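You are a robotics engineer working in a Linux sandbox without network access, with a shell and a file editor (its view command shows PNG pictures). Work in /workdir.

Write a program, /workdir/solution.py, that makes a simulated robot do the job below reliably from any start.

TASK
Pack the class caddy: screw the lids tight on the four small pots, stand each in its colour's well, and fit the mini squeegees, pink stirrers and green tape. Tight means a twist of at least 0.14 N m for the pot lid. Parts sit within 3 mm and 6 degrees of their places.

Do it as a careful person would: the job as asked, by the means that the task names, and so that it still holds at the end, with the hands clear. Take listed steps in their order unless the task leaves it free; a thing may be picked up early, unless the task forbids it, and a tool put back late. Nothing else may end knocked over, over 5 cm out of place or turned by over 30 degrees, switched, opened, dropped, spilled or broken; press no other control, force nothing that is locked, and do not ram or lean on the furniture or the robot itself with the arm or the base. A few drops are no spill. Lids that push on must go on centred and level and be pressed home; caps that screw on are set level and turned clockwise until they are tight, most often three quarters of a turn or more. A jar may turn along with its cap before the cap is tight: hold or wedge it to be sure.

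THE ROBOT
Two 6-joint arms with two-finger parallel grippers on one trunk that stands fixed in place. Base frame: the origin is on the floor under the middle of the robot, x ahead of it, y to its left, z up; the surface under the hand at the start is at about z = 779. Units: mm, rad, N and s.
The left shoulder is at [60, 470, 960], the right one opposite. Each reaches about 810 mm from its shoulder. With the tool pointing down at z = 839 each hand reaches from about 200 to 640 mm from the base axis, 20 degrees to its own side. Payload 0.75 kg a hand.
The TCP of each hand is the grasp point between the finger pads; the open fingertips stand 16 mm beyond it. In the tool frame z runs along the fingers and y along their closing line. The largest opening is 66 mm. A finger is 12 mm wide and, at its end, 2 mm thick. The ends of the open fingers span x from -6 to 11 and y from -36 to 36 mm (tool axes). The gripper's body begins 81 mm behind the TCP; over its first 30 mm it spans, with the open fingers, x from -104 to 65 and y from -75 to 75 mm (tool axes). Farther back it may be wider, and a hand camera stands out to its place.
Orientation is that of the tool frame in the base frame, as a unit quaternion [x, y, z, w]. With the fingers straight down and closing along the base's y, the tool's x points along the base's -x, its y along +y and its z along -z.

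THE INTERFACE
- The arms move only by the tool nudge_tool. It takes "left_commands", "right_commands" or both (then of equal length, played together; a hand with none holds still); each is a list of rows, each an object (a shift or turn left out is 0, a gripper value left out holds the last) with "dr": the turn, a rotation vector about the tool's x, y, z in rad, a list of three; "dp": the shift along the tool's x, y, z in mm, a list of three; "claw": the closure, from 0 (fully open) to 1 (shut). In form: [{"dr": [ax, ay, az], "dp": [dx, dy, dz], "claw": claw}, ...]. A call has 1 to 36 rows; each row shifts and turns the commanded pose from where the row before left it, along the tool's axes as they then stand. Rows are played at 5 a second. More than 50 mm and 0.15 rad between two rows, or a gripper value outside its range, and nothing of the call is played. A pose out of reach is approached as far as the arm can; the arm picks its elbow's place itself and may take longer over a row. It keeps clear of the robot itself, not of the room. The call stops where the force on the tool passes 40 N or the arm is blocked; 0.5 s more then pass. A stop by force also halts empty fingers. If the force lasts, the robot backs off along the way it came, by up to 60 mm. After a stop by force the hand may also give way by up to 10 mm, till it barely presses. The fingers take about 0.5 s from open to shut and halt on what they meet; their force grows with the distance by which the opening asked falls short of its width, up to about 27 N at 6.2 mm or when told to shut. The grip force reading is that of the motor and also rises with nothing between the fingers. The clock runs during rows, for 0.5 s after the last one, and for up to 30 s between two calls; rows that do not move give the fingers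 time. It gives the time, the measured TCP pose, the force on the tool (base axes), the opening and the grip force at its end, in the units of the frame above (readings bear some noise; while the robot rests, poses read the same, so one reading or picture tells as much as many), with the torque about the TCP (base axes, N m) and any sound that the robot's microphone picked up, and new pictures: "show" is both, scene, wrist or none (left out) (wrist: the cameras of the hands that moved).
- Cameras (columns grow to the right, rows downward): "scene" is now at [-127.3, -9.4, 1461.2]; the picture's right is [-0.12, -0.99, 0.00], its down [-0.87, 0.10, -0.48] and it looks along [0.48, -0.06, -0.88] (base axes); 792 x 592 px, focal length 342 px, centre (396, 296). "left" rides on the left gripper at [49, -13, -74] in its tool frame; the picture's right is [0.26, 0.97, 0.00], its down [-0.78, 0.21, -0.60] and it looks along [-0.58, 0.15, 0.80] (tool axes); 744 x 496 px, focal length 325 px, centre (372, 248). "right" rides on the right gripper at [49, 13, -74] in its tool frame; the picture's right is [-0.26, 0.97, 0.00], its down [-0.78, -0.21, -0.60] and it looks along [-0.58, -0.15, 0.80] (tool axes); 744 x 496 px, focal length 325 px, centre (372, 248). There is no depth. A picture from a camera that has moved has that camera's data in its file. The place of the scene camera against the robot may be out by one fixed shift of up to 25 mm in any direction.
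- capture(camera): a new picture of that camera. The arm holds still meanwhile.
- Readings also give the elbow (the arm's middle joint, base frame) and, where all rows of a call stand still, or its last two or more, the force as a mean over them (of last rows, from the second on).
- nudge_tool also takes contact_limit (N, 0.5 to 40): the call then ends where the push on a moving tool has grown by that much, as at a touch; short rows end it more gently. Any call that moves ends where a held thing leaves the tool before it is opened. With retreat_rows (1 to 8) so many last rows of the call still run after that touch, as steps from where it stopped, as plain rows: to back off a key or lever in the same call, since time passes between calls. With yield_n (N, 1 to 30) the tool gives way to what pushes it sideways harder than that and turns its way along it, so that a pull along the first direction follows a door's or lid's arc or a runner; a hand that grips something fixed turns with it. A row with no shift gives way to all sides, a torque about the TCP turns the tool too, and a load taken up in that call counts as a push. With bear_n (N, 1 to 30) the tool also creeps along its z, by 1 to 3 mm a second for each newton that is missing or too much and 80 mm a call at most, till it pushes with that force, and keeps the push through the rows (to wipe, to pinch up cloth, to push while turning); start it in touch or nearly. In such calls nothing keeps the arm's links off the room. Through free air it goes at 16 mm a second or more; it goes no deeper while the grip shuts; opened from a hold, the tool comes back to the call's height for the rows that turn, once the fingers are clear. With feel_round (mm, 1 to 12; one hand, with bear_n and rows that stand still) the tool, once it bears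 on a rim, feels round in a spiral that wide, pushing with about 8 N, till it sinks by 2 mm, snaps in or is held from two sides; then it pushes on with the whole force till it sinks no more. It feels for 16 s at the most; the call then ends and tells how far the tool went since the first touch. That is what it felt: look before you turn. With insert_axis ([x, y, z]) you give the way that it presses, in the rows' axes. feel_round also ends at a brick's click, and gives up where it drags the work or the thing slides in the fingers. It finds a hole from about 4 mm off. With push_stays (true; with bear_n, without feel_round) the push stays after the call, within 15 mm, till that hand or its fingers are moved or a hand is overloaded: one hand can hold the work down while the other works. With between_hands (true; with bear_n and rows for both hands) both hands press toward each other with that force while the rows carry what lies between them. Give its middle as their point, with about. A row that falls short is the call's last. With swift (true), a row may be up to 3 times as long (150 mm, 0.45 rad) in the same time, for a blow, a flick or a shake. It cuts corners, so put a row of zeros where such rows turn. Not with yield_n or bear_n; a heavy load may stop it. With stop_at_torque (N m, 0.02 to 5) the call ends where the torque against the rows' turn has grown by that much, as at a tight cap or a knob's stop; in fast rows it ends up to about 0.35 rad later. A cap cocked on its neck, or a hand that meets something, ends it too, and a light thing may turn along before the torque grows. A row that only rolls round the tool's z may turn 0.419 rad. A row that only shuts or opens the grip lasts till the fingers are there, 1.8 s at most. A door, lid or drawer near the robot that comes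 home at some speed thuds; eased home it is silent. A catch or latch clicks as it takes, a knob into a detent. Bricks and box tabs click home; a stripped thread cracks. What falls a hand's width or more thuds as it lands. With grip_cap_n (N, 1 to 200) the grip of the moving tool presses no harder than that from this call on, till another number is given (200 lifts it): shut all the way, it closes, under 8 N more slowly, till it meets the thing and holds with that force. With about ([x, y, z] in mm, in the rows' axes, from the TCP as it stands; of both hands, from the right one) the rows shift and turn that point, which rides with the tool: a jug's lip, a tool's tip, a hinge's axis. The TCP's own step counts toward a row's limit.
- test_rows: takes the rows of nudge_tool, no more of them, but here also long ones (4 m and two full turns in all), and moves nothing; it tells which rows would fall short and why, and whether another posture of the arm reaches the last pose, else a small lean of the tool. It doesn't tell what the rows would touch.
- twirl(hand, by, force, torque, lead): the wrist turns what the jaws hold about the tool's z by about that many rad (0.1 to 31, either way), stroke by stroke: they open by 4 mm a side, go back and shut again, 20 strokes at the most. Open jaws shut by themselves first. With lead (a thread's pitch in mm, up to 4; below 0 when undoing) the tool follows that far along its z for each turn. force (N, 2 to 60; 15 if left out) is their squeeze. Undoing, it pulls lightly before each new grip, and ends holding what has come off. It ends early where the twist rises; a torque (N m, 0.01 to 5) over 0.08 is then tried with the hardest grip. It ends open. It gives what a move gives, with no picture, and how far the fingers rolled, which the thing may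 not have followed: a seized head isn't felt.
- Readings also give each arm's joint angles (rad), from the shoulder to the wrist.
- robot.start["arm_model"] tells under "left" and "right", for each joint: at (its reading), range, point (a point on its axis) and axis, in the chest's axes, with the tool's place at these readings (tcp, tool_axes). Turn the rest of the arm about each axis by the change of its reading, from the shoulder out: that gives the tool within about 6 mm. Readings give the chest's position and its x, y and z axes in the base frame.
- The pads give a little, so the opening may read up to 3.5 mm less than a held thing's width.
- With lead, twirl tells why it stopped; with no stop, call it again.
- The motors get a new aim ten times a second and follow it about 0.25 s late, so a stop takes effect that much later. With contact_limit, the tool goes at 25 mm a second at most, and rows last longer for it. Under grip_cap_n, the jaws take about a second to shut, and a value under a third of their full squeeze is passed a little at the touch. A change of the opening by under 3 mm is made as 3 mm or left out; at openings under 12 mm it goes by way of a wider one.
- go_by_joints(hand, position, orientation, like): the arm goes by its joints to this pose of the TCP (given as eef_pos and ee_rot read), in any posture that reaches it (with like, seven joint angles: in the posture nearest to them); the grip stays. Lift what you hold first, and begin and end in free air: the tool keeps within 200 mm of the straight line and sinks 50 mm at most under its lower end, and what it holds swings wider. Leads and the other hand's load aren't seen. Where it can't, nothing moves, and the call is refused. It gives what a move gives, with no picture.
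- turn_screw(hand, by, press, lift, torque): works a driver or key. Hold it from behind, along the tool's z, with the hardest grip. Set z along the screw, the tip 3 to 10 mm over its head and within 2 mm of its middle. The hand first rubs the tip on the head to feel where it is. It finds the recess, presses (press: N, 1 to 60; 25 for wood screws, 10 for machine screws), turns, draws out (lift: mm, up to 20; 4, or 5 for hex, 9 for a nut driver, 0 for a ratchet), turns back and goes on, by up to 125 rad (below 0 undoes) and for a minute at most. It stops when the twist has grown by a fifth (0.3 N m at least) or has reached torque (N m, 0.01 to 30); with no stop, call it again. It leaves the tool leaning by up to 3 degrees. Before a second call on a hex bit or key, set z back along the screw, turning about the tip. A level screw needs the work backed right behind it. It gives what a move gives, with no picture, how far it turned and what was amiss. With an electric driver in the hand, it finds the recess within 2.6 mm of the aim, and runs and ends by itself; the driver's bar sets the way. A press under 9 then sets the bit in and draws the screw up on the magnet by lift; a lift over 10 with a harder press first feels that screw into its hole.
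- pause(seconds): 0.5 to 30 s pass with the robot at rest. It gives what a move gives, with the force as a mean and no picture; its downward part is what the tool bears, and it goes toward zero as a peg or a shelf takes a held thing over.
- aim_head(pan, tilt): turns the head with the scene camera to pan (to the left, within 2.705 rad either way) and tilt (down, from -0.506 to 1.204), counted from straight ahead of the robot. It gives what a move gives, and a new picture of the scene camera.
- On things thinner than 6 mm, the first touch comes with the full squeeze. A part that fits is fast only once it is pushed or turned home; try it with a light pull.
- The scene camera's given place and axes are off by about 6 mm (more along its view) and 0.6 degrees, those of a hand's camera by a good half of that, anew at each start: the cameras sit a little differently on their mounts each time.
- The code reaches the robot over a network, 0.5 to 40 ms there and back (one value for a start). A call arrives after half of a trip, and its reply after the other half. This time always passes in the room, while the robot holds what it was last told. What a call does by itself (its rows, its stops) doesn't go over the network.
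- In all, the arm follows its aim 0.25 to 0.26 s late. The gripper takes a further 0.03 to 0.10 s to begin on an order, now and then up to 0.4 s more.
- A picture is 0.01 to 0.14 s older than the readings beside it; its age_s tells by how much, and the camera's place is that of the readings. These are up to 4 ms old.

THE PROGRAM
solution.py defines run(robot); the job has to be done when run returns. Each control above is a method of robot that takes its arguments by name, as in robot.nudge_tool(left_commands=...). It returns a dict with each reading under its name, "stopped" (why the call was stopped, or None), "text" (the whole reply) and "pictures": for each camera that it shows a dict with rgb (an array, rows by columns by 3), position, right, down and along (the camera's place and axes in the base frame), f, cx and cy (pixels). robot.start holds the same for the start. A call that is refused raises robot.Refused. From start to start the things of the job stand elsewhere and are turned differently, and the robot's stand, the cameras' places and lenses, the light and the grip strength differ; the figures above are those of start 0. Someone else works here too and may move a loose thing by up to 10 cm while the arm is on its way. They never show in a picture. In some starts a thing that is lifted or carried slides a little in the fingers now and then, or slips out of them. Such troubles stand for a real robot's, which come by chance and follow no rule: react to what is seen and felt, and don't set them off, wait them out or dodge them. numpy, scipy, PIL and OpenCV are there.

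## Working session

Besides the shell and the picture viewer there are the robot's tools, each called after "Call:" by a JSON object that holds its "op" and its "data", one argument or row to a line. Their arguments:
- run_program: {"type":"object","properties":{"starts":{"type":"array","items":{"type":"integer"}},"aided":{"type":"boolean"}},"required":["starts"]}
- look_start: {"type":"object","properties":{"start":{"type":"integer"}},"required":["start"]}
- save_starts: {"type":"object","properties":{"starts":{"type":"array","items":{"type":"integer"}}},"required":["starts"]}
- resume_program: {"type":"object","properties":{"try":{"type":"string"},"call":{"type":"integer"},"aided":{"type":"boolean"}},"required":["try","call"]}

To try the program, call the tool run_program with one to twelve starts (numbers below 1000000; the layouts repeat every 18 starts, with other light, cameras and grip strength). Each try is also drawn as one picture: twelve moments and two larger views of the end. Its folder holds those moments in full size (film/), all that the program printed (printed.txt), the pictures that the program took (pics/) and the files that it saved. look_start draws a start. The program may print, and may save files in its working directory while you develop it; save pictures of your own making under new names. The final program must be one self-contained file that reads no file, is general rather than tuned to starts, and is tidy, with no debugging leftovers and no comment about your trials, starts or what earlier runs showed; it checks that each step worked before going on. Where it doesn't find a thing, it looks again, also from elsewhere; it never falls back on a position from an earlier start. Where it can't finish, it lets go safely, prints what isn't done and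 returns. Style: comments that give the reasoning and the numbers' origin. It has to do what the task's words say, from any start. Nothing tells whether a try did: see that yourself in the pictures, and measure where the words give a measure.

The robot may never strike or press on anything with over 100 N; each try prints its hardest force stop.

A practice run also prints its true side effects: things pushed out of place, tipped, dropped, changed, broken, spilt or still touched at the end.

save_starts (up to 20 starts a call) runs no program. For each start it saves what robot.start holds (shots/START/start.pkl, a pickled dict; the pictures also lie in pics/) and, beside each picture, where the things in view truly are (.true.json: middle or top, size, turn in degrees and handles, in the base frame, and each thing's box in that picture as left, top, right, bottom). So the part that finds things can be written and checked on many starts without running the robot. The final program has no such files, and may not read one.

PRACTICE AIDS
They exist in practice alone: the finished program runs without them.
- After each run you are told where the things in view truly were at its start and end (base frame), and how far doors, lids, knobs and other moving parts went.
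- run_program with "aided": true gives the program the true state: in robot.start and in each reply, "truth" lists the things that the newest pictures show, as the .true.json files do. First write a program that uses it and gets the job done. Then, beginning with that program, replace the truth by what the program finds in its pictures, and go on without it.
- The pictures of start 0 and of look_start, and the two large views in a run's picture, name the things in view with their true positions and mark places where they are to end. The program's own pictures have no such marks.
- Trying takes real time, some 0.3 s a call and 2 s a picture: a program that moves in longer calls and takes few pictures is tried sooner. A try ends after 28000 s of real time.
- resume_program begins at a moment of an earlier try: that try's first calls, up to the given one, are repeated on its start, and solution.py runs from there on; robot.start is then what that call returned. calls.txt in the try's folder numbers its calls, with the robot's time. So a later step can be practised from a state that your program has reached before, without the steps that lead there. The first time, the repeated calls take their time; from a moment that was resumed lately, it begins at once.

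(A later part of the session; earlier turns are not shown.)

```bash
cd /workdir; cat dev/src/g_world.py dev/src/h_calib.py
```

```text
# ---------------------------------------------------------------------------------------------
# What stands where, and ways through it
# ---------------------------------------------------------------------------------------------

# The hand behind the fingers, in the tool frame (the task's figures, split up as the pictures
# show it): the fingers' rail, the cameras on either side of it, the motor and the wrist.
HAND_BOXES = [((-30, -75, -111), (42, 75, -81)), ((-104, -23, -138), (-30, 23, -94)),
              ((36, -35, -115), (66, 35, -74)), ((-35, -35, -215), (35, 35, -111))]
FINGERTIP = 16.0
FURNITURE = [Box(np.eye(4), (-500, -1500, 0), (1500, 1500, TABLE)),
             Box(np.eye(4), (-500, -1500, 0), (165, 1500, 836))]  # the robot's own platform
# The robot bars its hands from here, going by where it believes them to be (found with test_rows).
BARRED = Box(np.eye(4), (-500, -1500, 0), (180, 1500, 836))
HEADROOM = Box(np.eye(4), (0, -1500, 0), (1500, 1500, TABLE + 115))  # stirrers stand 90 mm high
PARKED = np.array([0.2, -0.15, 1.7, 0.0, 1.6, 0.0])  # high and aside, out of the head camera's sight
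PASSING_GAP = 18.0  # a fast arm strays by about a centimetre


def balls_filling(low, high, radius, margin):
    """Balls (x, y, z, radius) on a grid that fill a box."""
    low, high = np.asarray(low, float), np.asarray(high, float)
    radius = min(radius, np.min(high - low) / 2)
    axes = [np.linspace(a + radius, b - radius, int((b - a - 2 * radius) / (1.6 * radius) + 1.9))
            for a, b in zip(low, high)]
    return np.array([[*centre, radius + margin] for centre in itertools.product(*axes)])


BODY_BALLS = np.vstack([balls_filling(low, high, 35, 6) for low, high in HAND_BOXES])


def hand_balls(width):
    """The hand as balls. The fingers are wedges; their margin grows toward the wrist."""
    balls = [BODY_BALLS]
    for back, side in itertools.product((1.5, 6, 12, 20, 30, 42, 56, 72), (-1, 1)):
        half = 1 + 0.16 * back
        count = 4 if back < 25 else 3
        balls.append([[x, side * (width / 2 + half), FINGERTIP - back, half + 0.07 * back]
                      for x in np.linspace(-6 - 0.1 * back + half, 10.5 + 0.29 * back - half, count)])
    return np.vstack(balls)


def shape_balls(shape):
    balls = np.vstack([balls_filling(part.min(0), part.max(0), 8, 1) for part in shape.parts])
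    if shape.is_round:  # draw the corners in
        out = length(balls[:, :2])
        balls[:, :2] *= np.minimum((shape.width / 2 + 1 - balls[:, 3]) / np.maximum(out, 1), 1)[:, None]
    return balls


def gaps(poses, balls, boxes):
    """The least gap between the balls and each box (last axis), at each pose of the balls' frame."""
    centres = carry(poses, balls[:, :3])
    return np.stack([np.min(box.distance(centres) - balls[:, 3], -1) for box in boxes], -1)


class Thing:
    def __init__(self, kind, shape, colour=None):
        self.kind, self.shape, self.colour = kind, shape, colour
        self.name = f"{colour} {kind}" if colour else kind
        self.tones = [colour or kind] * len(shape.parts)
        self.pose = None  # None: not found
        self.last_pose = None  # where it was lost
        self.tumbled = False  # it has fallen, and may have come to rest anywhere and anyhow
        self.grasp = None  # while it is held, its pose in the tool frame
        self.tight = False  # of a pot: its lid is on and tight
        self.seats = []  # where it may go, as poses in the caddy's frame
        self.first_slot = self.slot = None  # while it stands in the drying block, its pose in the block's frame
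        self.seat = None  # once it is in the caddy, its pose in the caddy's frame
        self.packed = False  # it has been seen to sit right there
        self.false_leads = []  # poses at which it was seen from afar, but not from close by

    def lose(self, pose):
        self.tumbled |= self.grasp is not None or self.seat is not None or len(self.false_leads) > 1
        self.last_pose, self.pose, self.grasp, self.seat, self.packed = pose, None, None, None, False

    def reshape(self, shape):
        """A pot has gained or lost its lid."""
        self.pose = self.pose @ shift(z=shape.grip_height - self.shape.grip_height)
        self.shape, self.tones = shape, [self.colour, "lid" if shape is SHUT_POT else self.colour]

    def clearest(self):
        """What to look for: of a shut pot in or over its well only the lid, as the well has the pot's colour."""
        return Thing("lid", LID) if self.shape is SHUT_POT and (self.seat is not None or self.grasp is not None) else self

    def floor(self):
        """The level below which it is hidden in its holder."""
        if self.seat is not None and self.kind != "tape":
            return CADDY_TOP + 1.5
        return 0.0 if self.slot is None else TABLE + BLOCK_SIZE[Z] + 1.5


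class World:
    def __init__(self, arms):
        self.arms = arms
        self.caddy = self.block = None
        self.area = None  # the part of the table that is known to be good for putting things down
        self.pots = [Thing("pot", OPEN_POT, colour) for colour in COLOURS]
        self.lids = [Thing("lid", LID) for _ in COLOURS]
        self.squeegees = [Thing("squeegee", SQUEEGEE) for _ in SLOTS["squeegee"]]
        self.stirrers = [Thing("stirrer", STIRRER) for _ in SLOTS["stirrer"]]
        self.tape = Thing("tape", TAPE)
        self.tape.seats = [shift(*PEG, TAPE.grip_height)]
        for pot in self.pots:
            pot.seats = [shift(*WELLS[pot.colour], SHUT_POT.grip_height - HOLE_DEPTH)]
        for parts in self.squeegees, self.stirrers:
            kind, height = parts[0].kind, parts[0].shape.grip_height
            seats = [shift(*slot, height - HOLE_DEPTH) for slot in SLOTS[kind]]
            for part, slot in zip(parts, BLOCK_SLOTS[kind]):
                part.seats = seats
                part.first_slot = part.slot = shift(*slot, height - BLOCK_DEPTH)

    @property
    def things(self):
        return self.pots + self.lids + self.squeegees + self.stirrers + [self.tape]

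    def standing(self, but=()):
        """The things that are known to be on the table or in a holder."""
        return [thing for thing in self.things if thing.pose is not None and thing.grasp is None and thing not in but]

    def set_caddy(self, pose):
        self.caddy = flat(pose, CADDY_TOP)
        for thing in self.things:
            if thing.seat is not None:
                thing.pose = self.caddy @ thing.seat

    def set_block(self, pose):
        self.block = pose
        for thing in self.things:
            if thing.slot is not None:
                thing.pose = pose @ thing.slot

    def holders(self):
        boxes = [Box(pose, size * [-0.5, -0.5, -1], size * [0.5, 0.5, 0])
                 for pose, size in ((self.caddy, CADDY_SIZE), (self.block, BLOCK_SIZE)) if pose is not None]
        return boxes + ([] if self.caddy is None else PEG_SHAPE.boxes(self.caddy @ shift(*PEG, PEG_SHAPE.grip_height)))

    def obstacles(self, but=()):
        return FURNITURE + self.holders() + [box for thing in self.standing(but) for box in thing.shape.boxes(thing.pose)]

    def room(self, thing, poses):
        """The gap between a thing at these poses and all else on the table."""
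        boxes = self.obstacles(but=[thing])[len(FURNITURE):]
        return gaps(poses, shape_balls(thing.shape), boxes).min(-1)

    def on_top(self, spots):
        """Shifts along the table, each raised to the top of the holder that stands there."""
        probes = origin(spots) + [0, 0, TABLE + 1]
        return shift(z=np.max([(box.top - TABLE) * (box.distance(probes) < 0) for box in self.holders()], 0)) @ spots

    def in_holder(self, thing, pose):
        return gaps(pose, shape_balls(thing.shape), self.holders()).min() < -3

    def survey_area(self):
        """There is surely table between the things. Its front edge runs square to the robot."""
        points = np.vstack([carry(thing.pose, circle(22, 0)) for thing in self.standing()] + [carry(self.caddy, MARKS)])
        low, high = points.min(0), points.max(0)
        self.area = Delaunay(np.vstack([points[:, :2], [[low[X] + 10, low[Y] + 10], [low[X] + 10, high[Y] - 10]]]))

    def over_table(self, points):
        """Whether all these points (last but one axis) lie over that area."""
        return np.all(self.area.find_simplex(points[..., :2]) >= 0, -1)

    def other(self, arm):
        return self.arms[arm is self.arms[0]]

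    @staticmethod
    def balls(arm):
        """The hand, with what it holds."""
        if arm.load is None:
            return hand_balls(arm.width)
        load = shape_balls(arm.load.shape)
        return np.vstack([hand_balls(arm.width), np.c_[carry(arm.load.grasp, load[:, :3]), load[:, 3]]])

    @staticmethod
    def arm_boxes(arm, q):
        tool, finger = arm.tool(q), arm.width / 2
        return ([Box(tool, low, high) for low, high in HAND_BOXES]
                + [Box(tool, (-14, -finger - 26, -81), (34, finger + 26, -25)),
                   Box(tool, (-10, -finger - 15, -25), (22, finger + 15, FINGERTIP)),
                   Box(arm.elbow(q), (-40, -40, -40), (40, 40, FOREARM + 40), rounded=True)])

    @staticmethod
    def ways(arm, goal):
        """Ways to some joint angles, the plainest first: straight, over the top, or drawn back toward
        the shoulder. Going straight in joint space keeps the arm within its ranges."""
        ends = arm.tool(np.array([arm.q, goal]))
        heights, homeward = origin(ends)[:, Z], unit(arm.shoulder[:2] - origin(ends)[:, :2])
        # The lowest comes first, so that a thing that slips out falls least.
        rises = [heights.max() + rise - heights for rise in (0, 15, 30, 50, 75, 105, 140, 180)]
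        detours = [shift(z=rise) @ ends for rise in rises]
        for rise in np.zeros(2), rises[0], rises[3]:
            drawn = shift(*130 * homeward.T, rise) @ ends
            detours += [drawn[1:], drawn[:1], drawn]
        between = (arm.solve(detour, pull_in=True) for detour in detours)
        return [np.array([arm.q, goal])] + [np.array([arm.q, *each, goal]) for each in between if reached(each).all()]

    def free_way(self, arm, goal, boxes):
        """The first way that passes all the boxes well, else the one that does best; None if none does."""
        best, best_lack, balls = None, np.inf, self.balls(arm)
        for way in self.ways(arm, goal):
            path = np.vstack([np.linspace(a, b, int(np.abs(b - a).max() / 0.025) + 2) for a, b in zip(way, way[1:])])
            poses = arm.tool(path)
            gap = np.c_[gaps(poses, balls, boxes), gaps(arm.believed(path), hand_balls(arm.width), [BARRED])]
            run = np.r_[0, np.cumsum(length(np.diff(origin(poses), axis=0)))][:, None]
            # Near its ends the way may be as close to something as the ends themselves are.
            needed = np.minimum(np.minimum(gap[0] + 0.3 * run, gap[-1] + 0.3 * (run[-1] - run)) - 2, PASSING_GAP)
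            lack = np.max(needed - gap)
            if lack < best_lack and np.all(gap > np.minimum(needed, 4)):
                best, best_lack = way, lack
            if best_lack <= 0:
                break
        return best

    def travel(self, arm, goal, extra=()):
        """Take an arm to these joint angles, past everything."""
        if not reached(goal):
            raise Setback(f"the {arm.side} arm does not reach there")
        other = self.other(arm)
        boxes = self.obstacles() + self.arm_boxes(other, other.q) + list(extra)
        if other.load is not None:
            boxes += other.load.shape.boxes(other.pose @ other.load.grasp)
        way = self.free_way(arm, goal, boxes)
        if way is None:
            raise Setback(f"the {arm.side} arm has no free way")
        # The arm trails its aim and would cut the corners, so each leg is a move of its own.
        for before, q in zip(way, way[1:]):
            if np.abs(q - before).max() > 0.001:
                arm.follow([q], pace=0.7 if arm.load else 1.0)

    def viewpoints(self, arm, point, scatter, distances, count=1500):
        """Postures, well above everything, from which a point shows over the fingers."""
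        random = np.random.default_rng(0)
        draw = lambda low, high: random.uniform(low, high, count)
        target = point + scatter * np.stack([draw(-0.4, 0.4), draw(-1, 1), np.zeros(count)], 1)
        heading = np.arctan2(*(target - arm.shoulder)[:, [Y, X]].T) + draw(-1.2, 1.2)
        tool = turn(Z, heading) @ turn(Y, -draw(-0.3, 0.9)) @ DOWN @ turn(Z, draw(-2.8, 2.8))
        sight = unit(np.array([0, -0.4, 1])) * draw(*distances)[:, None]  # the picture's upper middle
        tool[:, :3, 3] = target - carry(tool @ arm.mount, sight[:, None])[:, 0]
        q, other = arm.solve(tool), self.other(arm)
        clear = gaps(tool, hand_balls(OPEN), [HEADROOM] + self.arm_boxes(other, other.q)).min(-1) > 10
        return q[clear & np.all(q > JOINT_MIN + SPARE, 1) & (np.abs(q[:, SWIVEL]) < 1.4) & (q[:, WRIST] > 0.4)]

    def look_down_on(self, point, arms, distances):
        """The steepest view of a point that one of these hands can get."""
        ways = [(apart(arm.camera(q), shift(*point)), arm, q) for arm in arms
                for q in self.viewpoints(arm, point, 20, distances)]
        if not ways:
            raise Setback("no hand can look there")
        _, arm, q = min(ways, key=lambda way: way[0])
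        self.park(self.other(arm))
        self.travel(arm, q, [HEADROOM])
        return hand_view(arm)

    def park(self, arm):
        if not is_parked(arm):
            self.travel(arm, parked(arm))


def parked(arm):
    return PARKED * [-np.sign(arm.shoulder[Y]), 1, 1, 1, 1, 1]


def is_parked(arm):
    return np.abs(arm.q - parked(arm)).max() < 0.1


def flat(pose, z):
    """A pose laid level at a given height."""
    return shift(*origin(pose)[:2], z) @ turn(Z, yaw_of(pose))


# ---------------------------------------------------------------------------------------------
# Calibration
# ---------------------------------------------------------------------------------------------

class Calibration:
    """The arms' readings are out by up to 25 mm and 8 degrees, but in the same way all through a
    job. Each hand looks at the caddy from several postures, and the errors of both arms are
    fitted together with the caddy's place, so that all these looks agree."""

    LOOKS = 8  # six numbers each, for an arm's 17 unknowns
    CADDY_SPREAD = np.array([15, 15, 0.04])  # the head camera's doubt in x, y and yaw
    LOOK_FLOOR = np.array([0.25, 0.25, 0.25, 0.002, 0.002, 0.0015])  # no look is trusted beyond this

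    def __init__(self, world):
        self.world, self.first_caddy = world, world.caddy
        self.looks = {arm: [] for arm in world.arms}
        self.unknowns = np.zeros(2 * len(ERROR_SPREAD) + 3)  # each in units of its spread
        self.covariance = np.eye(len(self.unknowns))
        self.random = np.random.default_rng(0)

    def adopt(self, unknowns):
        for arm, errors in zip(self.world.arms, unknowns[:-3].reshape(2, -1)):
            arm.set_errors(errors * ERROR_SPREAD)
        x, y, yaw = unknowns[-3:] * self.CADDY_SPREAD
        self.world.caddy = self.first_caddy @ shift(x, y) @ turn(Z, yaw)

    def expected(self, arm, q):
        return inverse(arm.camera(q)) @ self.world.caddy

    def slopes(self, arm, q):
        """How the caddy, as seen from these postures, changes with each unknown."""
        before, columns = self.expected(arm, q), []
        for change in 1e-3 * np.eye(len(self.unknowns)):
            self.adopt(self.unknowns + change)
            columns.append(step_between(before, self.expected(arm, q)) / 1e-3)
        self.adopt(self.unknowns)
        return np.stack(columns, -1)

    def misfits(self, unknowns):
        self.adopt(unknowns)
        rows = [unknowns]
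        for arm, looks in self.looks.items():
            if looks:
                q, seen, weights = map(np.array, zip(*looks))
                rows.append((weights @ step_between(seen, self.expected(arm, q))[..., None]).ravel())
        return np.concatenate(rows)

    def look(self, arm):
        view = hand_view(arm)
        slope = self.slopes(arm, arm.q)
        doubt = slope @ self.covariance @ slope.T + np.diag(np.square(4 * self.LOOK_FLOOR))
        steps = self.random.multivariate_normal(np.zeros(6), 2 * doubt, 15000)
        tries = shift(*steps[:, :3].T) @ turn(X, steps[:, 3]) @ turn(Y, steps[:, 4]) @ turn(Z, steps[:, 5])
        start = best_caddy_pose(view, self.world.caddy @ tries)
        fit = fit_caddy(view, self.world.caddy, [40, 40, 40, 0.2, 0.2, 0.2], start)
        if fit.support < 0.6 or fit.count < 100:
            return False
        doubt = np.linalg.inv(fit.information) + np.diag(np.square(self.LOOK_FLOOR))
        self.looks[arm].append((arm.q, inverse(view.camera) @ fit.pose, np.linalg.inv(np.linalg.cholesky(doubt))))
        solution = least_squares(self.misfits, self.unknowns, loss="soft_l1", f_scale=2, max_nfev=12)
        self.unknowns, self.covariance = solution.x, np.linalg.inv(solution.jac.T @ solution.jac)
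        self.adopt(self.unknowns)
        return True

    def run(self):
        for arm in self.world.arms:
            postures = self.world.viewpoints(arm, origin(self.world.caddy @ shift(y=-15)), 50, (190, 290))
            for _ in range(2 * self.LOOKS):
                if len(self.looks[arm]) == self.LOOKS or not len(postures):
                    break
                # The next posture is the one with most to tell, for the way that it takes.
                slopes = self.slopes(arm, postures) / self.LOOK_FLOOR[:, None]
                gain = np.linalg.slogdet(np.eye(6) + slopes @ self.covariance @ np.swapaxes(slopes, 1, 2))[1]
                best = np.argmax(gain - 0.3 * np.abs(postures - arm.q).max(1))
                self.world.travel(arm, postures[best], [HEADROOM])
                postures = np.delete(postures, best, 0)
                self.look(arm)
            self.world.park(arm)
            if len(self.looks[arm]) < self.LOOKS - 2:
                raise Setback(f"the {arm.side} hand could not make out the caddy")
        if np.sqrt(np.mean(np.square(self.misfits(self.unknowns)))) > 3:
            raise Setback("the looks at the caddy disagree; it may have been moved")
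```

```bash
cd /workdir; cat dev/src/i_survey.py dev/src/j_plan.py
```

```text
# ---------------------------------------------------------------------------------------------
# Surveying the table
# ---------------------------------------------------------------------------------------------

class Survey:
    """Keeps the world's picture of the table up to date, to within a few mm."""

    HEAD_AIMS = [(0.0, 0.95), (0.3, 0.85), (-0.3, 0.85)]  # pan and tilt
    CADDY_SPREAD = [20, 20, 15, 0.012, 0.012, 0.05]  # the head camera's error, as the task gives it
    SURE, FOUND, STILL_THERE = 0.45, 0.26, 0.12  # matches; bare table gives about 0

    def __init__(self, robot, world):
        self.robot, self.world = robot, world
        self.head_aim, self.head_error = self.HEAD_AIMS[0], np.eye(4)

    def head_view(self):
        for arm in self.world.arms:
            self.world.park(arm)
        picture = self.robot.aim_head(pan=self.head_aim[0], tilt=self.head_aim[1])["pictures"]["scene"]
        return View(picture, self.head_error @ camera_reading(picture))

    def begin(self):
        """Find the caddy, calibrate the arms on it, and bring the head camera into line with them."""
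        self.head_error = np.eye(4)
        for self.head_aim in self.HEAD_AIMS:
            view = self.head_view()
            fit = fit_caddy(view, find_caddy(view), self.CADDY_SPREAD, spans=(3, 2, 2, 2))
            if fit.support > 0.6:
                break
        else:
            raise Setback("the caddy is not in sight")
        middle = view.at_height(view.project(np.zeros((1, 3)), fit.pose), CADDY_TOP)[0]
        self.world.set_caddy(shift(*middle) @ turn(Z, yaw_of(fit.pose)))
        Calibration(self.world).run()
        fit = fit_caddy(self.head_view(), fit.pose, self.CADDY_SPREAD, spans=(3, 2, 2, 2))
        if fit.support < 0.6:
            raise Setback("the caddy was moved during the calibration")
        self.head_error = self.world.caddy @ inverse(fit.pose)

    def update(self):
        """Look over the table with the head. What it misses, the hands look for from above."""
        world, view = self.world, self.head_view()
        self.check_caddy(view)
        for thing in world.things:
            if thing.slot is not None and thing.pose is None and world.block is not None:
                thing.pose = world.block @ thing.slot
        loose = [thing for thing in world.things if thing.seat is None and thing.grasp is None]
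        lost = [thing for thing in loose if not self.still_there(view, thing)]
        racked = [thing for thing in loose if thing.slot is not None]
        if racked and all(thing in lost for thing in racked) and self.find_block(view, racked):
            lost = [thing for thing in lost if thing not in racked]
        for thing in lost:
            if thing.pose is not None:
                thing.lose(thing.pose)
        scores = dict.fromkeys(lost, -np.inf)
        for view in itertools.chain([view], self.hand_views()):
            for thing in lost:
                scores[thing] = self.locate(view, thing, scores[thing])
            lost = [thing for thing in lost if thing.pose is None or thing.false_leads and scores[thing] < self.SURE]
            if not lost:
                break
        if world.area is None:
            world.survey_area()

    def hand_views(self):
        for arm in self.world.arms:
            side = np.sign(arm.shoulder[Y])
            for x, y in (-130, 40), (-110, 230), (70, 210):  # round the caddy, on the arm's side
                with suppress(Setback):
                    point = np.r_[origin(self.world.caddy)[:2] + [x, side * y], TABLE]
                    yield self.world.look_down_on(point, [arm], (260, 340))

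    def check_caddy(self, view):
        world, spread = self.world, [20, 20, 0.5, 0.003, 0.003, 0.1]
        fit = fit_caddy(view.without(world.standing(), 1), world.caddy, spread, spans=(2, 2, 2))
        if fit.support < 0.6:
            poses = world.caddy @ combine(grid((-120, 120), (-120, 120), 4), turn(Z, np.linspace(-0.3, 0.3, 13)))
            moved = fit_caddy(view, best_caddy_pose(view, poses), spread, spans=(3, 2, 2, 2))
            fit = max(fit, moved, key=lambda each: each.count)
        if np.abs(carry(fit.pose, MARKS) - carry(world.caddy, MARKS)).max() > 4:
            world.set_caddy(fit.pose)

    def still_there(self, view, thing):
        if thing.pose is None:
            return False
        poses = grid((-20, 20), (-20, 20), 4) @ thing.pose
        scores, near = match(view, thing.clearest(), poses, thing.floor()), apart(poses, thing.pose) < 9
        return scores[near].max() > max(self.STILL_THERE, 0.7 * scores.max())

    def find_block(self, view, racked):
        """The block is wood on wood, so it is found by the parts that stand in it."""
        top, first = TABLE + BLOCK_SIZE[Z], racked[0]
        places = TABLE_GRID @ shift(z=top + first.slot[Z, 3])
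        places = places[sample(view.likeness(first.kind), view.project(np.zeros((1, 3)), places))[:, 0] > 0.3]
        poses = combine(places, spins(72)) @ inverse(first.slot)
        for thing in racked:
            poses = poses[worth_matching(view, thing, poses @ thing.slot)] if len(poses) else poses
        if not len(poses):
            return False
        scores = np.mean([match(view, thing, poses @ thing.slot, top + 1.5) for thing in racked], 0)
        if self.world.block is not None:  # one or two parts say little about its turn
            scores -= 0.1 * np.abs(yaw_of(inverse(self.world.block) @ poses))
        if scores.max() < self.FOUND:
            return False
        self.world.set_block(poses[np.argmax(scores)])
        return True

    def whereabouts(self, thing):
        """Where to search for a thing: the slot or seat that it would be in, if any, and its poses."""
        world, shape = self.world, thing.shape
        spots, attitudes = TABLE_GRID, [shape.upright] if shape.is_round else list(spins(24) @ shape.lying)
        if thing.tumbled:
            spots, near = world.on_top(spots), grid((-6, 6), (-6, 6), 3)
            attitudes += [*spins(12) @ shape.lying, shape.resting(DOWN)] if shape.is_round else []
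            for seat in thing.seats if shape is not OPEN_POT else []:
                if not any(other.seat is seat for other in world.standing(but=[thing])):
                    yield None, seat, near @ world.caddy @ seat
            if thing.first_slot is not None:
                yield thing.first_slot, None, near @ world.block @ thing.first_slot
        for attitude in attitudes:
            yield None, None, spots @ attitude

    def locate(self, view, thing, to_beat):
        """Search the whole table for a thing, and give the best score so far. Just how it stands
        is left to the close look before it is gripped."""
        world, guess = self.world, copy.copy(thing)
        if thing.slot is not None and world.block is None:
            self.find_block(view, [part for part in world.things if part.slot is not None])
        if thing.slot is not None and (world.block is None or thing.pose is not None and not thing.tumbled):
            return to_beat
        unclaimed = view.without((other for other in world.standing(but=[thing]) if other.tones[-1] == thing.tones[-1]), 1)
        near = world.caddy if thing.last_pose is None else thing.last_pose
        for guess.slot, guess.seat, poses in self.whereabouts(thing):
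            poses = poses[worth_matching(view, thing, poses) & unclaimed.shows(view.project(np.zeros((1, 3)), poses))[:, 0]]
            matches = match(view, guess.clearest(), poses, guess.floor())
            # Of equal matches the nearer is the likelier, and one that has misled before the less likely.
            scores = matches - apart(poses, near) / 4000 - 0.15 * sum(apart(poses, lead) < 20 for lead in thing.false_leads)
            for best in np.argsort(-scores):
                if scores[best] > to_beat and matches[best] > self.FOUND and (
                        guess.slot is not None or guess.seat is not None or world.room(thing, poses[best]) > -8):
                    thing.pose, thing.slot, thing.seat, to_beat = poses[best], guess.slot, guess.seat, scores[best]
        return to_beat


# ---------------------------------------------------------------------------------------------
# Planning grips
# ---------------------------------------------------------------------------------------------
# Many a thing is out of reach of the arm that can get to its place, or can be gripped there only
# in another way than where it stands. It is then put down on the way and gripped anew.

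PAD = shift(0.5, 0, 9)  # where a thing is held: 7 mm from the fingertips, in the middle of the pads
UPRIGHT = frame(np.zeros(3), [[0, 1, 0], [1, 0, 0], [0, 0, -1]])  # a thing hanging straight in the fingers
GRASPS = PAD @ turn(Y, np.radians(np.arange(-67.5, 68, 7.5))) @ UPRIGHT
TIP_GAP = 1.5  # the fingertips keep this far off the surface
LOOK_BACK, LIFT = 48.0, 34.0  # room needed back along the fingers, for a look, and straight up
RELEASE = 7.0  # the fingers open by only this much to let go, so as not to push the neighbours
RELAY_COST = 8.0  # costs count roughly as so many per cent of risk
TIP_BALLS = hand_balls(40)[hand_balls(40)[:, Z] > 8]


def lean_of(grasp):
    """How far a held thing's foot points from the fingers' line toward the camera's side."""
    return np.arctan2(-grasp[..., X, Z], -grasp[..., Z, Z])


def any_grip(arm, grasp):
    return 0.0


def opening_for(thing):
    return min(thing.shape.width + (20 if thing.seat is None else RELEASE), OPEN)


def clear_of(tool, level):
    """The tool pose(s), raised where the fingertips would touch a surface."""
    lowest = np.min(carry(tool, TIP_BALLS[:, :3])[..., Z] - TIP_BALLS[:, 3], -1)
    return shift(z=np.maximum(level + TIP_GAP - lowest, 0)) @ tool


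def shortfall(value, enough):
    """A cost that rises from 0, where there is enough of something, to 6 where there is none."""
    return np.where(value > 0, 6 * np.square(np.maximum(1 - value / enough, 0)), np.inf)


def strain(arm, tools):
    """The cost of a posture near the joints' limits, the worst over the first axis."""
    q = arm.solve(tools)
    margins = np.minimum(q - JOINT_MIN, JOINT_MAX - q)
    cost = shortfall(margins - SPARE, 0.25).sum(-1).max(0) + np.square(q[0, ..., SWIVEL] / 1.5)
    return np.where(np.abs(q - q[0]).max((0, -1)) < 0.9, cost, np.inf)  # no flip of the wrist


def awkwardness(arm, tools, fair_tilt=0.8):
    """The cost of gripping or letting go at these poses, for the tool's tilt and the arm's strain."""
    tilts = np.pi - tilt_of(tools)
    costs = np.where(tilts < 1.2, np.square(tilts / fair_tilt), np.inf)
    costs[tilts < 1.2] += strain(arm, comings_and_goings(tools[tilts < 1.2])[:3])
    return costs


def crowding(arm, tools, width, boxes, level=TABLE):
    """The cost of coming close to things, the worst over the first axis. The body is farther
    from the camera's sight than the fingers are, so it gets more room."""
    boxes = [box for box in boxes if box.distance(origin(tools)).min() < 240]
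    fingers = gaps(tools, hand_balls(width)[len(BODY_BALLS):], boxes).min(0)
    body = gaps(tools, BODY_BALLS, boxes).min(0)
    barred = np.fmin.reduce(gaps(arm.believed(arm.solve(tools)), hand_balls(width), [BARRED]))
    enough = np.array([TIP_GAP if box.top <= level + 0.1 else 9 for box in boxes])  # the tips work just over level
    return (shortfall(fingers, enough) + shortfall(body - 2, 14)).sum(-1) + shortfall(barred[..., 0], 6)


def comings_and_goings(tool):
    return np.stack([tool, tool @ shift(z=-LOOK_BACK), shift(z=LIFT) @ tool, tool @ shift(z=-LOOK_BACK / 2)])


def best_grip(world, tools, width, boxes, level, extra=0.0):
    """Of many tool poses the easiest for either arm: its cost, the arm and the pose."""
    grips = []
    for arm in world.arms:
        costs = awkwardness(arm, tools) + extra
        open_ = costs < np.inf
        if open_.any():
            costs[open_] += crowding(arm, comings_and_goings(tools[open_]), width, boxes, level)
        grips.append((costs.min(), arm, tools.reshape(-1, 4, 4)[costs.argmin()]))
    return min(grips, key=lambda grip: grip[0])


def free_places(world, thing):
    """Where a thing can be put down, with a cost for standing close to others."""
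    shape = thing.shape
    spots = grid((180, 720), (-450, 450), 25 if shape.is_round else 35)
    places = spots @ shape.upright if shape.is_round else combine(spots, spins(12) @ shape.lying)
    places = places[world.over_table(carry(places, shape.points[::len(shape.points) // 16]))]
    for lead in [lead for other in world.things for lead in other.false_leads]:  # something may be there after all
        places = places[apart(places, lead) > 60]
    costs = shortfall(world.room(thing, places) - 6, 50)
    return places[costs < np.inf], costs[costs < np.inf]


class Leg:
    """The first leg of the best way to take a thing to a goal: which arm, and its tool's poses
    at the start and at the end. level is the surface at the goal, and preference(arm, grasp) an
    extra cost of arriving there like that. With rest, a held thing has to be put down first."""

    START, GOAL = 0, 1

    def __init__(self, world, thing, goal, level, preference, rest=False):
        hands = [(arm, grasp) for arm in world.arms for grasp in GRASPS]
        held = [(arm, thing.grasp) for arm in world.arms if arm.load is thing]
        hands += held
        relays, tolls = free_places(world, thing)
        if held and not thing.shape.is_round:  # held too straight to be laid flat, it is let go at a slant
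            slanted = relays @ turn(X, -0.55)
            relays = np.concatenate([relays, shift(z=TABLE - thing.shape.foot(slanted)) @ slanted])
            tolls = np.r_[tolls, tolls + 4 * RELAY_COST]
        places = np.concatenate([[thing.pose, goal], relays])
        tolls = np.r_[np.inf, 0, tolls + RELAY_COST]
        levels = np.r_[max(TABLE, thing.shape.foot(thing.pose)), level, np.full(len(relays), TABLE)]

        # Axes of tools and costs: place, hand, turn of the thing about its own axis.
        tools = np.stack([clear_of(places[:, None] @ thing.shape.alike @ inverse(grasp), levels[:, None])
                          for _, grasp in hands], 1)
        fair_tilt = 0.3 if thing.shape is OPEN_POT else 0.8
        costs = np.stack([awkwardness(arm, tools[:, i], fair_tilt) for i, (arm, _) in enumerate(hands)], 1)
        costs[self.GOAL] += [[preference(*hand)] for hand in hands]
        if held:
            costs[self.START], costs[self.START, -1] = np.inf, 0
            costs[self.GOAL, -1] += np.inf if rest else 0

        # Crowding is slow to reckon, so it is added only at places that a best route calls at.
        checked, boxes = {self.START} if held else set(), world.obstacles(but=[thing])
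        while True:
            route, hand = self.best_route(costs.min(-1), tolls, thing)
            if checked.issuperset(route):
                break
            for place, arm in itertools.product(set(route) - checked, world.arms):
                open_ = (costs[place] < np.inf) & [[each is arm] for each, _ in hands]
                width = thing.shape.width + RELEASE if place == self.GOAL else opening_for(thing)
                if open_.any():
                    costs[place][open_] += crowding(arm, comings_and_goings(tools[place][open_]), width, boxes, levels[place])
            checked.update(route)

        self.arm, self.is_last = hands[hand][0], route[1] == self.GOAL
        q = self.arm.q
        ends = []
        for place in route[len(held):2]:  # of equally good turns, the one that the arm is nearest to
            postures = np.nan_to_num(self.arm.solve(tools[place, hand]))
            spin = np.argmin(costs[place, hand] + 0.3 * np.abs(postures - q).max(-1))
            q = postures[spin]
            ends.append((tools[place, hand, spin], places[place] @ thing.shape.alike[spin]))
        (self.pick, _), (self.place, self.pose) = ends[0], ends[-1]

    def best_route(self, costs, tolls, thing):
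        to_go = np.where(np.arange(len(costs)) == self.GOAL, 0, np.inf)
        for _ in range(4):
            arriving = costs + (tolls + to_go)[:, None]
            leaving = costs + arriving.min(0)
            to_go = leaving.min(1)
            to_go[self.GOAL] = 0
        if to_go[self.START] == np.inf:
            raise Setback(f"no grip takes the {thing.name} to its place")
        route = [self.START]
        while route[-1] != self.GOAL:
            route.append(np.argmin(arriving[:, np.argmin(leaving[route[-1]])]))
        self.cost = to_go[self.START]
        return route, np.argmin(leaving[self.START])
```

```bash
cd /workdir; cat dev/src/k_hands.py dev/src/l_pack.py
```

```text
# ---------------------------------------------------------------------------------------------
# Handling things
# ---------------------------------------------------------------------------------------------

# How far a thing may be from where it is expected, as a step in its own axes.
SPREAD_UPRIGHT = [10, 10, 0.7, 0.005, 0.005, 0.01]
SPREAD_IN_HOLDER = [10, 10, 0.7, 0.06, 0.02, 0.06]
SPREAD_LYING = [10, 0.7, 10, 0.01, 0.3, 0.01]
SPREAD_HELD = [0.4, 0.7, 2.5, 0.1, 0.012, 0.012]  # the pads leave it three ways to slide
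SPREAD_TUMBLED = [10, 10, 10, 0.3, 0.3, 0.3]
GOOD_FIT = 0.4  # the share of an outline that must lie on edges; labels and glare take the rest


def best_fit(view, thing, tries, spread, floor=0.0):
    """Fit a thing, beginning at the three best of many poses that lie apart, since a shadow of
    about its colour may mislead one of them. None if it is not there."""
    tries, fits = tries[worth_matching(view, thing, tries)] if len(tries) > 1000 else tries, []
    tries = tries[np.argsort(-match(view, thing, tries, floor))]
    while len(tries) and len(fits) < 3:
        fits.append(fit_thing(view, thing, tries[0], spread, floor=floor))
        tries = tries[apart(tries, tries[0]) > 4]
    good = [fit for fit in fits if fit.support > GOOD_FIT and match(view, thing, fit.pose[None], floor)[0] > 0.15]
    return max(good, key=lambda fit: fit.support, default=None)


def tumbles(view, thing):
    """Poses for a thing that may be propped up anyhow, on the table or on up to a pot's height of
    other things: rounds of random tries, each finer than the last and spread about its best."""
    random, shape = np.random.default_rng(0), thing.shape

    def steps(count, size, angle):
        poses = shift(*random.normal(0, size, (3, count)))
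        poses[:, :3, :3] = Rotation.from_rotvec(random.normal(0, angle, (count, 3))).as_matrix()
        return poses

    poses = thing.pose @ shape.middle @ steps(40000, 15, 2) @ inverse(shape.middle)
    poses = poses[worth_matching(view, thing, poses)]
    for size in 5, 3, 1.5:
        poses = poses[np.abs(shape.foot(poses) - TABLE - 22) < 26]
        poses = combine(poses[np.argsort(-match(view, thing, poses))[:30]], steps(60, size, size / 25))
    return poses


class Hands:
    def __init__(self, world):
        self.world = world

    def sight(self, view, thing):
        """Find a standing thing in a close view, to a part of a mm, and tell how it stands."""
        shape, pose, eye = thing.shape, thing.pose, origin(view.camera)
        view = view.without(other for other in self.world.standing(but=[thing])
                            if length(origin(other.pose) - eye) < length(origin(pose) - eye))
        nearby = grid((-24, 24), (-24, 24), 3)
        if thing.slot is not None or thing.seat is not None:
            guesses = [(combine(nearby, pose @ turn(Z, np.array([-0.15, 0, 0.15]))), SPREAD_IN_HOLDER, thing.floor())]
        else:
            there = nearby @ flat(pose @ shape.middle, 0)
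            there = self.world.on_top(there) if thing.tumbled else there
            lying = spins(24) @ shape.lying
            same_way = np.abs(yaw_of(lying)) < np.pi / 2
            guesses = [(combine(there, lying[way]), SPREAD_LYING, 0.0) for way in (same_way, ~same_way)]
            if shape.is_round:
                # Seen from nearly above, a pot's glossy side mirrors the table, and its foot is lost.
                floors = [0.0] + [TABLE + 5] * (thing.kind == "pot")
                guesses += [(there @ shape.upright, SPREAD_UPRIGHT, floor) for floor in floors]
            if thing.tumbled:
                guesses += [(tumbles(view, thing), SPREAD_TUMBLED, 0.0)]
        fits = [(fit.support - 0.1 * (shape.is_round and tilt_of(fit.pose) > 1) - 0.12 * (spread is SPREAD_TUMBLED), fit.pose)
                for tries, spread, floor in guesses if (fit := best_fit(view, thing.clearest(), tries, spread, floor))]
        if thing.tumbled: say('  tumbled',thing.name,[(round(s,2),origin(p).round(),round(tilt_of(p),2)) for s,p in fits])
        if not fits:
            thing.false_leads.append(pose)
            thing.lose(pose)
            raise Setback(f"the {thing.name} is not where it was seen")
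        found = max(fits, key=lambda fit: fit[0])[1]  # the plainest way to stand has the benefit of the doubt
        if thing.slot is not None:  # the block and the other parts in it go along
            self.world.set_block(shift(*origin(found - self.world.block @ thing.slot)[:2]) @ self.world.block)
        thing.pose = found

    def check_hold(self, arm):
        if not arm.holds(arm.load.shape):
            raise Setback(f"the {arm.load.name} is not in the {arm.side} hand")

    def sight_load(self, view, arm, floor=0.0):
        """Measure how the thing sits in the fingers, since it may have slid."""
        thing, seen = arm.load, arm.load.clearest()
        self.check_hold(arm)
        guess = arm.pose @ thing.grasp
        # A long thing's sides fit at any lean, and only its foot tells, so several leans are tried.
        fit = max((fit_thing(view, seen, guess, SPREAD_HELD, guess @ turn(X, lean), floor)
                   for lean in (0, -0.08, 0.08, -0.16, 0.16)), key=lambda each: each.count)
        if fit.support < 0.75:
            slides = turn(Y, np.pi / 2) @ grid((-12, 12), (-12, 12), 2) @ turn(Y, -np.pi / 2)
            tries = guess @ combine(slides, turn(X, np.linspace(-0.6, 0.6, 25)))
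            slid = best_fit(view, seen, tries, SPREAD_HELD, floor)
            fit = slid if slid and slid.support > (0.75 if fit.support > GOOD_FIT else GOOD_FIT) else fit
        if fit.support > GOOD_FIT:
            if seen is not thing:  # the rest of it is now known well enough to find its edges
                fit = fit_thing(view, thing, fit.pose, SPREAD_HELD, floor=floor, spans=(3, 2, 2))
            thing.grasp = inverse(arm.pose) @ fit.pose
        view.hide(thing.shape.points, arm.pose @ thing.grasp)

    def pick(self, arm, thing, tool):
        """Grip a thing and lift it clear. False if it stands otherwise than the plan has it."""
        world, planned = self.world, thing.pose
        world.park(world.other(arm))
        arm.grip(opening_for(thing))
        world.travel(arm, arm.solve(tool @ shift(z=-LOOK_BACK)))
        self.sight(hand_view(arm), thing)
        change = step_between(planned, thing.pose)
        if length(change[:3]) > 8 or length(change[3:]) > 0.15:
            return False
        # The tool takes over the thing's place and heading; a tilt of the fit is mostly error.
        tool = thing.pose @ inverse(planned) @ tool
        tool = clear_of(tool, max(TABLE, thing.shape.foot(thing.pose)) - 0.01)
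        if np.ptp(carry(thing.pose, thing.shape.points)[:, Z]) < 5:  # so flat that the tips must touch down
            tool = shift(z=-TIP_GAP - 1) @ tool
        if not reached(arm.solve(comings_and_goings(tool))).all():
            return False
        arm.slide(tool @ shift(z=-18))
        arm.settle(tool, 1.5)
        if step_between(arm.pose, tool)[Z] > 3.5:
            raise Setback(f"the fingers met something on their way to the {thing.name}")
        arm.grip(thing.shape.width - 5 if thing is world.tape else 0)  # the tape's card core may give
        grasp = inverse(arm.pose) @ thing.pose
        square = shift(grasp[X, 3], 0, grasp[Z, 3]) @ turn(Y, lean_of(grasp)) @ UPRIGHT
        if not arm.holds(thing.shape):
            raise Setback(f"the {arm.side} hand missed the {thing.name}")
        rise = LIFT if world.in_holder(thing, thing.pose) else 15
        arm.load, thing.grasp, thing.slot, thing.seat = thing, square, None, None
        arm.slide(shift(z=rise) @ arm.pose)
        self.check_hold(arm)
        thing.false_leads, thing.tumbled = [], False
        return True

    def let_go(self, arm):
        thing = arm.load
        arm.relax()
        thing.pose = arm.pose @ thing.grasp
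        arm.grip(thing.shape.width + RELEASE)
        arm.load = thing.grasp = None
        arm.slide(arm.pose @ shift(z=-LOOK_BACK))

    def put_down(self, arm, pose):
        thing, world = arm.load, self.world
        world.travel(arm, arm.solve(shift(z=20) @ pose @ inverse(thing.grasp)))
        self.sight_load(hand_view(arm), arm)
        tool = clear_of(pose @ inverse(thing.grasp), TABLE)
        arm.slide(shift(z=5) @ tool)
        arm.settle(shift(z=-1) @ tool, (4, 4, 2))
        self.let_go(arm)
        thing.pose = shift(*(origin(thing.pose) - origin(pose))[:2]) @ pose

    def set_aside(self, arm):
        """Put what a hand holds down, at a free place from which it can get to the table's middle."""
        thing = arm.load
        places, tolls = free_places(self.world, thing)
        tolls += apart(places, shift(*WORK_AREA[:3])) / 30
        self.put_down(arm, Leg(self.world, thing, places[np.argmin(tolls)], TABLE, any_grip, rest=True).pose)

    def hold_nothing_but(self, thing):
        for arm in self.world.arms:
            if arm.load not in (None, thing):
                self.set_aside(arm)

    def back_off(self, arm):
        """After a setback, get a hand clear of what it was working on."""
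        arm.play([{}])  # for a fresh reading of the fingers
        thing = arm.load
        if thing is not None and arm.holds(thing.shape):
            with suppress(Setback):  # a hand that is far out in free air has no room to, and no need
                arm.slide(shift(z=LIFT) @ arm.pose)
        # What is still in a slot would jam there and drag the holder along, so it is let go.
        if thing is not None and (not arm.holds(thing.shape) or self.world.in_holder(thing, arm.pose @ thing.grasp)):
            thing.lose(arm.pose)
            arm.load = None
        if arm.load is None and not is_parked(arm):
            arm.relax()
            arm.grip(arm.width + RELEASE)
            with suppress(Setback):
                arm.slide(arm.pose @ shift(z=-LOOK_BACK))
        arm.agree_on_aim()

    def easiest(self, things, goal, level, preference):
        """Of things that are alike, the one that is easiest to take to the goal."""
        costs, trouble = {}, Setback(f"no {things[0].name} is in sight")
        for thing in things:
            if thing.grasp is not None:
                return thing
            if thing.pose is not None:
                try:
                    costs[thing] = Leg(self.world, thing, goal, level, preference).cost
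                except Setback as setback:  # hemmed in for now
                    trouble = setback
        if not costs:
            raise trouble
        return min(costs, key=costs.get)

    def bring(self, thing, goal, level, preference):
        """Get a thing into a hand that can take it to the goal. Gives the last leg of its way."""
        self.hold_nothing_but(thing)
        for _ in range(12):
            leg = Leg(self.world, thing, goal, level, preference)
            if thing.grasp is None:
                self.pick(leg.arm, thing, leg.pick)
            elif leg.is_last:
                return leg
            else:
                self.put_down(leg.arm, leg.pose)
        raise Setback(f"the {thing.name} would not sit right in a hand")


# ---------------------------------------------------------------------------------------------
# Fitting things into the caddy
# ---------------------------------------------------------------------------------------------

def foot_in_sight(shape, arm, grasp):
    """A thin part whose foot leans away from the camera is hidden by its own head, and one that
    leans too far the other way points out of the picture."""
    lean = lean_of(grasp)
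    hidden, beyond = (-0.8 < lean) & (lean < -0.2), (shape.grip_height + 8) * np.sin(lean) > 43
    return (25.0 * hidden + 14.0 * (beyond | (lean <= -0.8))) * (not shape.is_round)


def nearness(seat):
    """Weights for the caddy's marks. Those near a seat count most, so that what is wrong with the
    arm's calibration is the same for the seat and for the thing above it."""
    return PAINTED * (0.2 + 1 / (1 + np.square(length(MARKS[:, :2] - origin(seat)[:2]) / 25)))


def sight_caddy(view, world, seat):
    """Place the caddy as this view has it; False if it is not there."""
    view = view.without(world.standing())
    starts, showing = [world.caddy], PAINTED & view.shows(view.project(MARKS, world.caddy))
    if showing.any():
        starts.append(best_caddy_pose(view, world.caddy @ grid((-8, 8), (-8, 8), 1), showing))
    fit = max((fit_caddy(view, world.caddy, [4, 4, 0.8, 0.004, 0.004, 0.02], start, (5, 4, 3, 2, 2), nearness(seat))
               for start in starts), key=lambda each: each.count)
    if fit.support < GOOD_FIT or fit.count < 10:
        say('  caddy fit',fit.support,fit.count)
        return False
    world.set_caddy(fit.pose)
    return True


class Puller:
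    """The back row of a caddy that stands far off is hard or impossible to reach over the pots.
    It is then first drawn nearer, by the wall between its middle wells."""

    PULL = 36.0  # leaves a margin to the 5 cm by which a thing may end out of place
    WALL = shift(*np.mean(list(WELLS.values()), 0))

    def __init__(self, world):
        self.world, self.done = world, False

    def with_caddy(self, pose):
        world = copy.copy(self.world)
        world.caddy = pose
        return world

    def hardest_seat(self, caddy):
        """The cost of the hardest place to fill, were the caddy to stand there."""
        world, costs = self.world, []
        boxes = FURNITURE + self.with_caddy(caddy).holders()
        boxes += [box for pot in world.pots for box in SHUT_POT.boxes(caddy @ pot.seats[0])]
        for thing in world.squeegees[0], world.stirrers[0], world.tape:
            shape = thing.shape
            for seat in thing.seats:
                tools = clear_of((caddy @ seat @ shape.alike)[:, None] @ inverse(GRASPS), CADDY_TOP)
                costs.append(best_grip(world, tools, shape.width + RELEASE, boxes, CADDY_TOP,
                                       foot_in_sight(shape, None, GRASPS))[0])
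                boxes += shape.boxes(caddy @ seat)
        say('  seats',np.array(costs))
        return max(costs)

    def run(self):
        world = self.world
        pulls = shift(y=-np.arange(0, self.PULL + 1, 4))
        room = self.with_caddy(None).room(Thing("caddy", CADDY), world.caddy @ pulls)
        pull = pulls[np.flatnonzero(room > min(room[0] - 1, 8))[-1]]
        self.done = self.hardest_seat(world.caddy) <= self.hardest_seat(world.caddy @ pull) + RELAY_COST
        if self.done:
            return
        tools = clear_of((world.caddy @ self.WALL @ spins(2))[:, None] @ inverse(GRASPS), CADDY_TOP)
        _, arm, tool = best_grip(world, tools, 30, world.obstacles(), CADDY_TOP)
        tool = inverse(world.caddy) @ shift(z=-TIP_GAP - 10) @ tool  # the tips go 10 mm into the wells
        arm.grip(30)
        world.travel(arm, arm.solve(shift(z=LIFT) @ world.caddy @ tool @ shift(z=-LOOK_BACK / 2)))
        if not sight_caddy(hand_view(arm), world, self.WALL):
            raise Setback("the caddy is not where it was seen")
        arm.slide(shift(z=20) @ world.caddy @ tool)
        arm.settle(world.caddy @ tool, 2.5)
        arm.grip(0)
        if 9 < arm.width < 26:  # the wall is 13 mm thick at its thinnest
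            self.done = True  # whatever comes of it, a second pull could take it too far
            hold = inverse(world.caddy) @ arm.pose
            arm.settle(world.caddy @ pull @ hold, 3)
            arm.relax()
            world.set_caddy(arm.pose @ inverse(hold))
        arm.grip(30)
        arm.slide(shift(z=LIFT) @ arm.pose)
        if not self.done:
            raise Setback("the fingers missed the caddy")


def check_seat(hands, view, thing):
    """A thin part can lean by 8 degrees in its slot, more than the task allows. That shows as a
    shift of its head; 0.065 for each mm of height is about 4 degrees."""
    thing.packed = False
    hands.sight(view, thing)
    miss = step_between(hands.world.caddy @ thing.seat, thing.pose)
    thing.packed = length(miss[:3]) < max(3, 0.065 * thing.shape.grip_height)
    say('  seat',thing.name,miss,thing.packed)


class Fitting:
    """Takes a thing to its seat: by eye as far as that goes, and then by feel.
    Heights are those of the thing's foot over the mouth of its hole, or the top of its peg."""

    # A hole has about 0.75 mm of play, and the arm lands as far astray by chance, so it may take a
    # few pecks. They spread along y, the camera's line of sight, where the picture tells least.
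    PECKS = (0, 0, -1.2, 1.2, 0, -2.2, 2.2, -1.2, 1.2, 0)

    def __init__(self, hands, things, seat):
        world = hands.world
        self.hands, self.world, self.seat = hands, world, seat
        preference = partial(foot_in_sight, things[0].shape)
        self.thing = hands.easiest(things, world.caddy @ seat, CADDY_TOP, preference)
        leg = hands.bring(self.thing, world.caddy @ seat, CADDY_TOP, preference)
        self.arm = leg.arm
        self.depth = PEG_HEIGHT if self.thing is world.tape else HOLE_DEPTH
        self.foot = shift(z=-self.thing.shape.grip_height)
        self.mouth = inverse(world.caddy) @ leg.pose @ self.foot @ shift(z=self.depth)  # turned as the arm likes it
        # The hand looks from a height at which the hole shows: a thing that hangs straight hides it from low down.
        self.vantage = [0.0, 0.0, np.interp(abs(lean_of(self.thing.grasp)), (0.1, 0.4), (26, 14))]

    def tool_at(self, x, y, height):
        return self.world.caddy @ self.mouth @ shift(x, y, height) @ inverse(self.thing.grasp @ self.foot)

    def foot_place(self):
        return origin(inverse(self.world.caddy @ self.mouth) @ self.arm.pose @ self.thing.grasp @ self.foot)

    def best_vantage(self, view):
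        """Where the hand has to stand for its camera to get the seat into the picture."""
        world, arm = self.world, self.arm
        places = np.array(list(itertools.product((0, -18, 18), range(-45, 46, 15), (14, 26, 40))))
        tools, halfway = self.tool_at(*places.T), self.tool_at(*(places + [0, 0, 5]).T / 2)
        free = gaps(np.stack([tools, halfway]), world.balls(arm), world.obstacles()).min((0, -1)) > 3
        shows = view.shows(view.project(MARKS, arm.pose @ inverse(tools) @ world.caddy))
        scores = np.minimum(shows @ nearness(self.seat), 30) - length(places) / 10  # 30: two slots' worth
        return places[np.argmax(np.where(free & reached(arm.solve(tools)), scores, -np.inf))]

    def aim(self):
        for _ in range(2):
            self.world.travel(self.arm, self.arm.solve(self.tool_at(*self.vantage)))
            view = hand_view(self.arm)
            self.hands.sight_load(view, self.arm)
            if sight_caddy(view, self.world, self.seat):
                return
            self.vantage = self.best_vantage(view)
            say('  vantage',self.vantage)
        raise Setback("the caddy is not where it was seen")

    def goes_in(self, y):
        """One peck. On the rim, the 5 mm that the arm lacks make a push of some 8 N, which may swing
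        the thing round in the fingers; hence each peck has a look of its own."""
        self.aim()
        self.arm.slide(self.tool_at(0, y, 5))
        self.arm.slide(self.tool_at(0, y, -5.5))
        self.t.append(self.foot_place())
        return self.foot_place()[Z] < -3

    def goes_home(self, y):
        """The thing may give way in the fingers rather than go into the hole, so the picture decides."""
        grasp = self.thing.grasp
        for _ in range(2):
            self.arm.slide(self.tool_at(0, y, -self.depth - 2))
            self.hands.sight_load(hand_view(self.arm), self.arm, CADDY_TOP + 1.5)
            self.t+=['home', self.foot_place()]
            if self.foot_place()[Z] < -self.depth + 2.5:
                # With its foot hidden, only how far it has slid is seen better than before.
                self.thing.grasp = grasp @ shift(z=step_between(grasp, self.thing.grasp)[Z])
                return True
            if self.foot_place()[Z] > -3 or length(self.foot_place()[:2]) > 4:
                break
        return False

    def run(self):
        arm, thing = self.arm, self.thing
        self.t=[]
        for y in self.PECKS:
            if self.goes_in(y) and self.goes_home(y / 2):
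                break
            arm.slide(shift(z=8 - self.foot_place()[Z]) @ arm.pose)
        else:
            say(' ',*self.t,'lean %.2f'%lean_of(thing.grasp))
            self.hands.set_aside(arm)  # for a fresh grip
            raise Setback(f"the {thing.name} would not go into its place")
        say(' ',*self.t,'lean %.2f'%lean_of(thing.grasp))
        if not thing.shape.is_round:  # it stays as upright as it is let go
            arm.settle(self.tool_at(0, y / 2, -self.depth - 0.5), (1.2, 1, 4))
        say('  release',self.foot_place())
        thing.seat = self.seat
        self.hands.let_go(arm)
        thing.pose = self.world.caddy @ self.seat
        view = hand_view(arm)
        sight_caddy(view, self.world, self.seat)  # it may have been nudged
        check_seat(self.hands, view, thing)
        if not thing.packed:
            raise Setback(f"the {thing.name} does not sit right")
```

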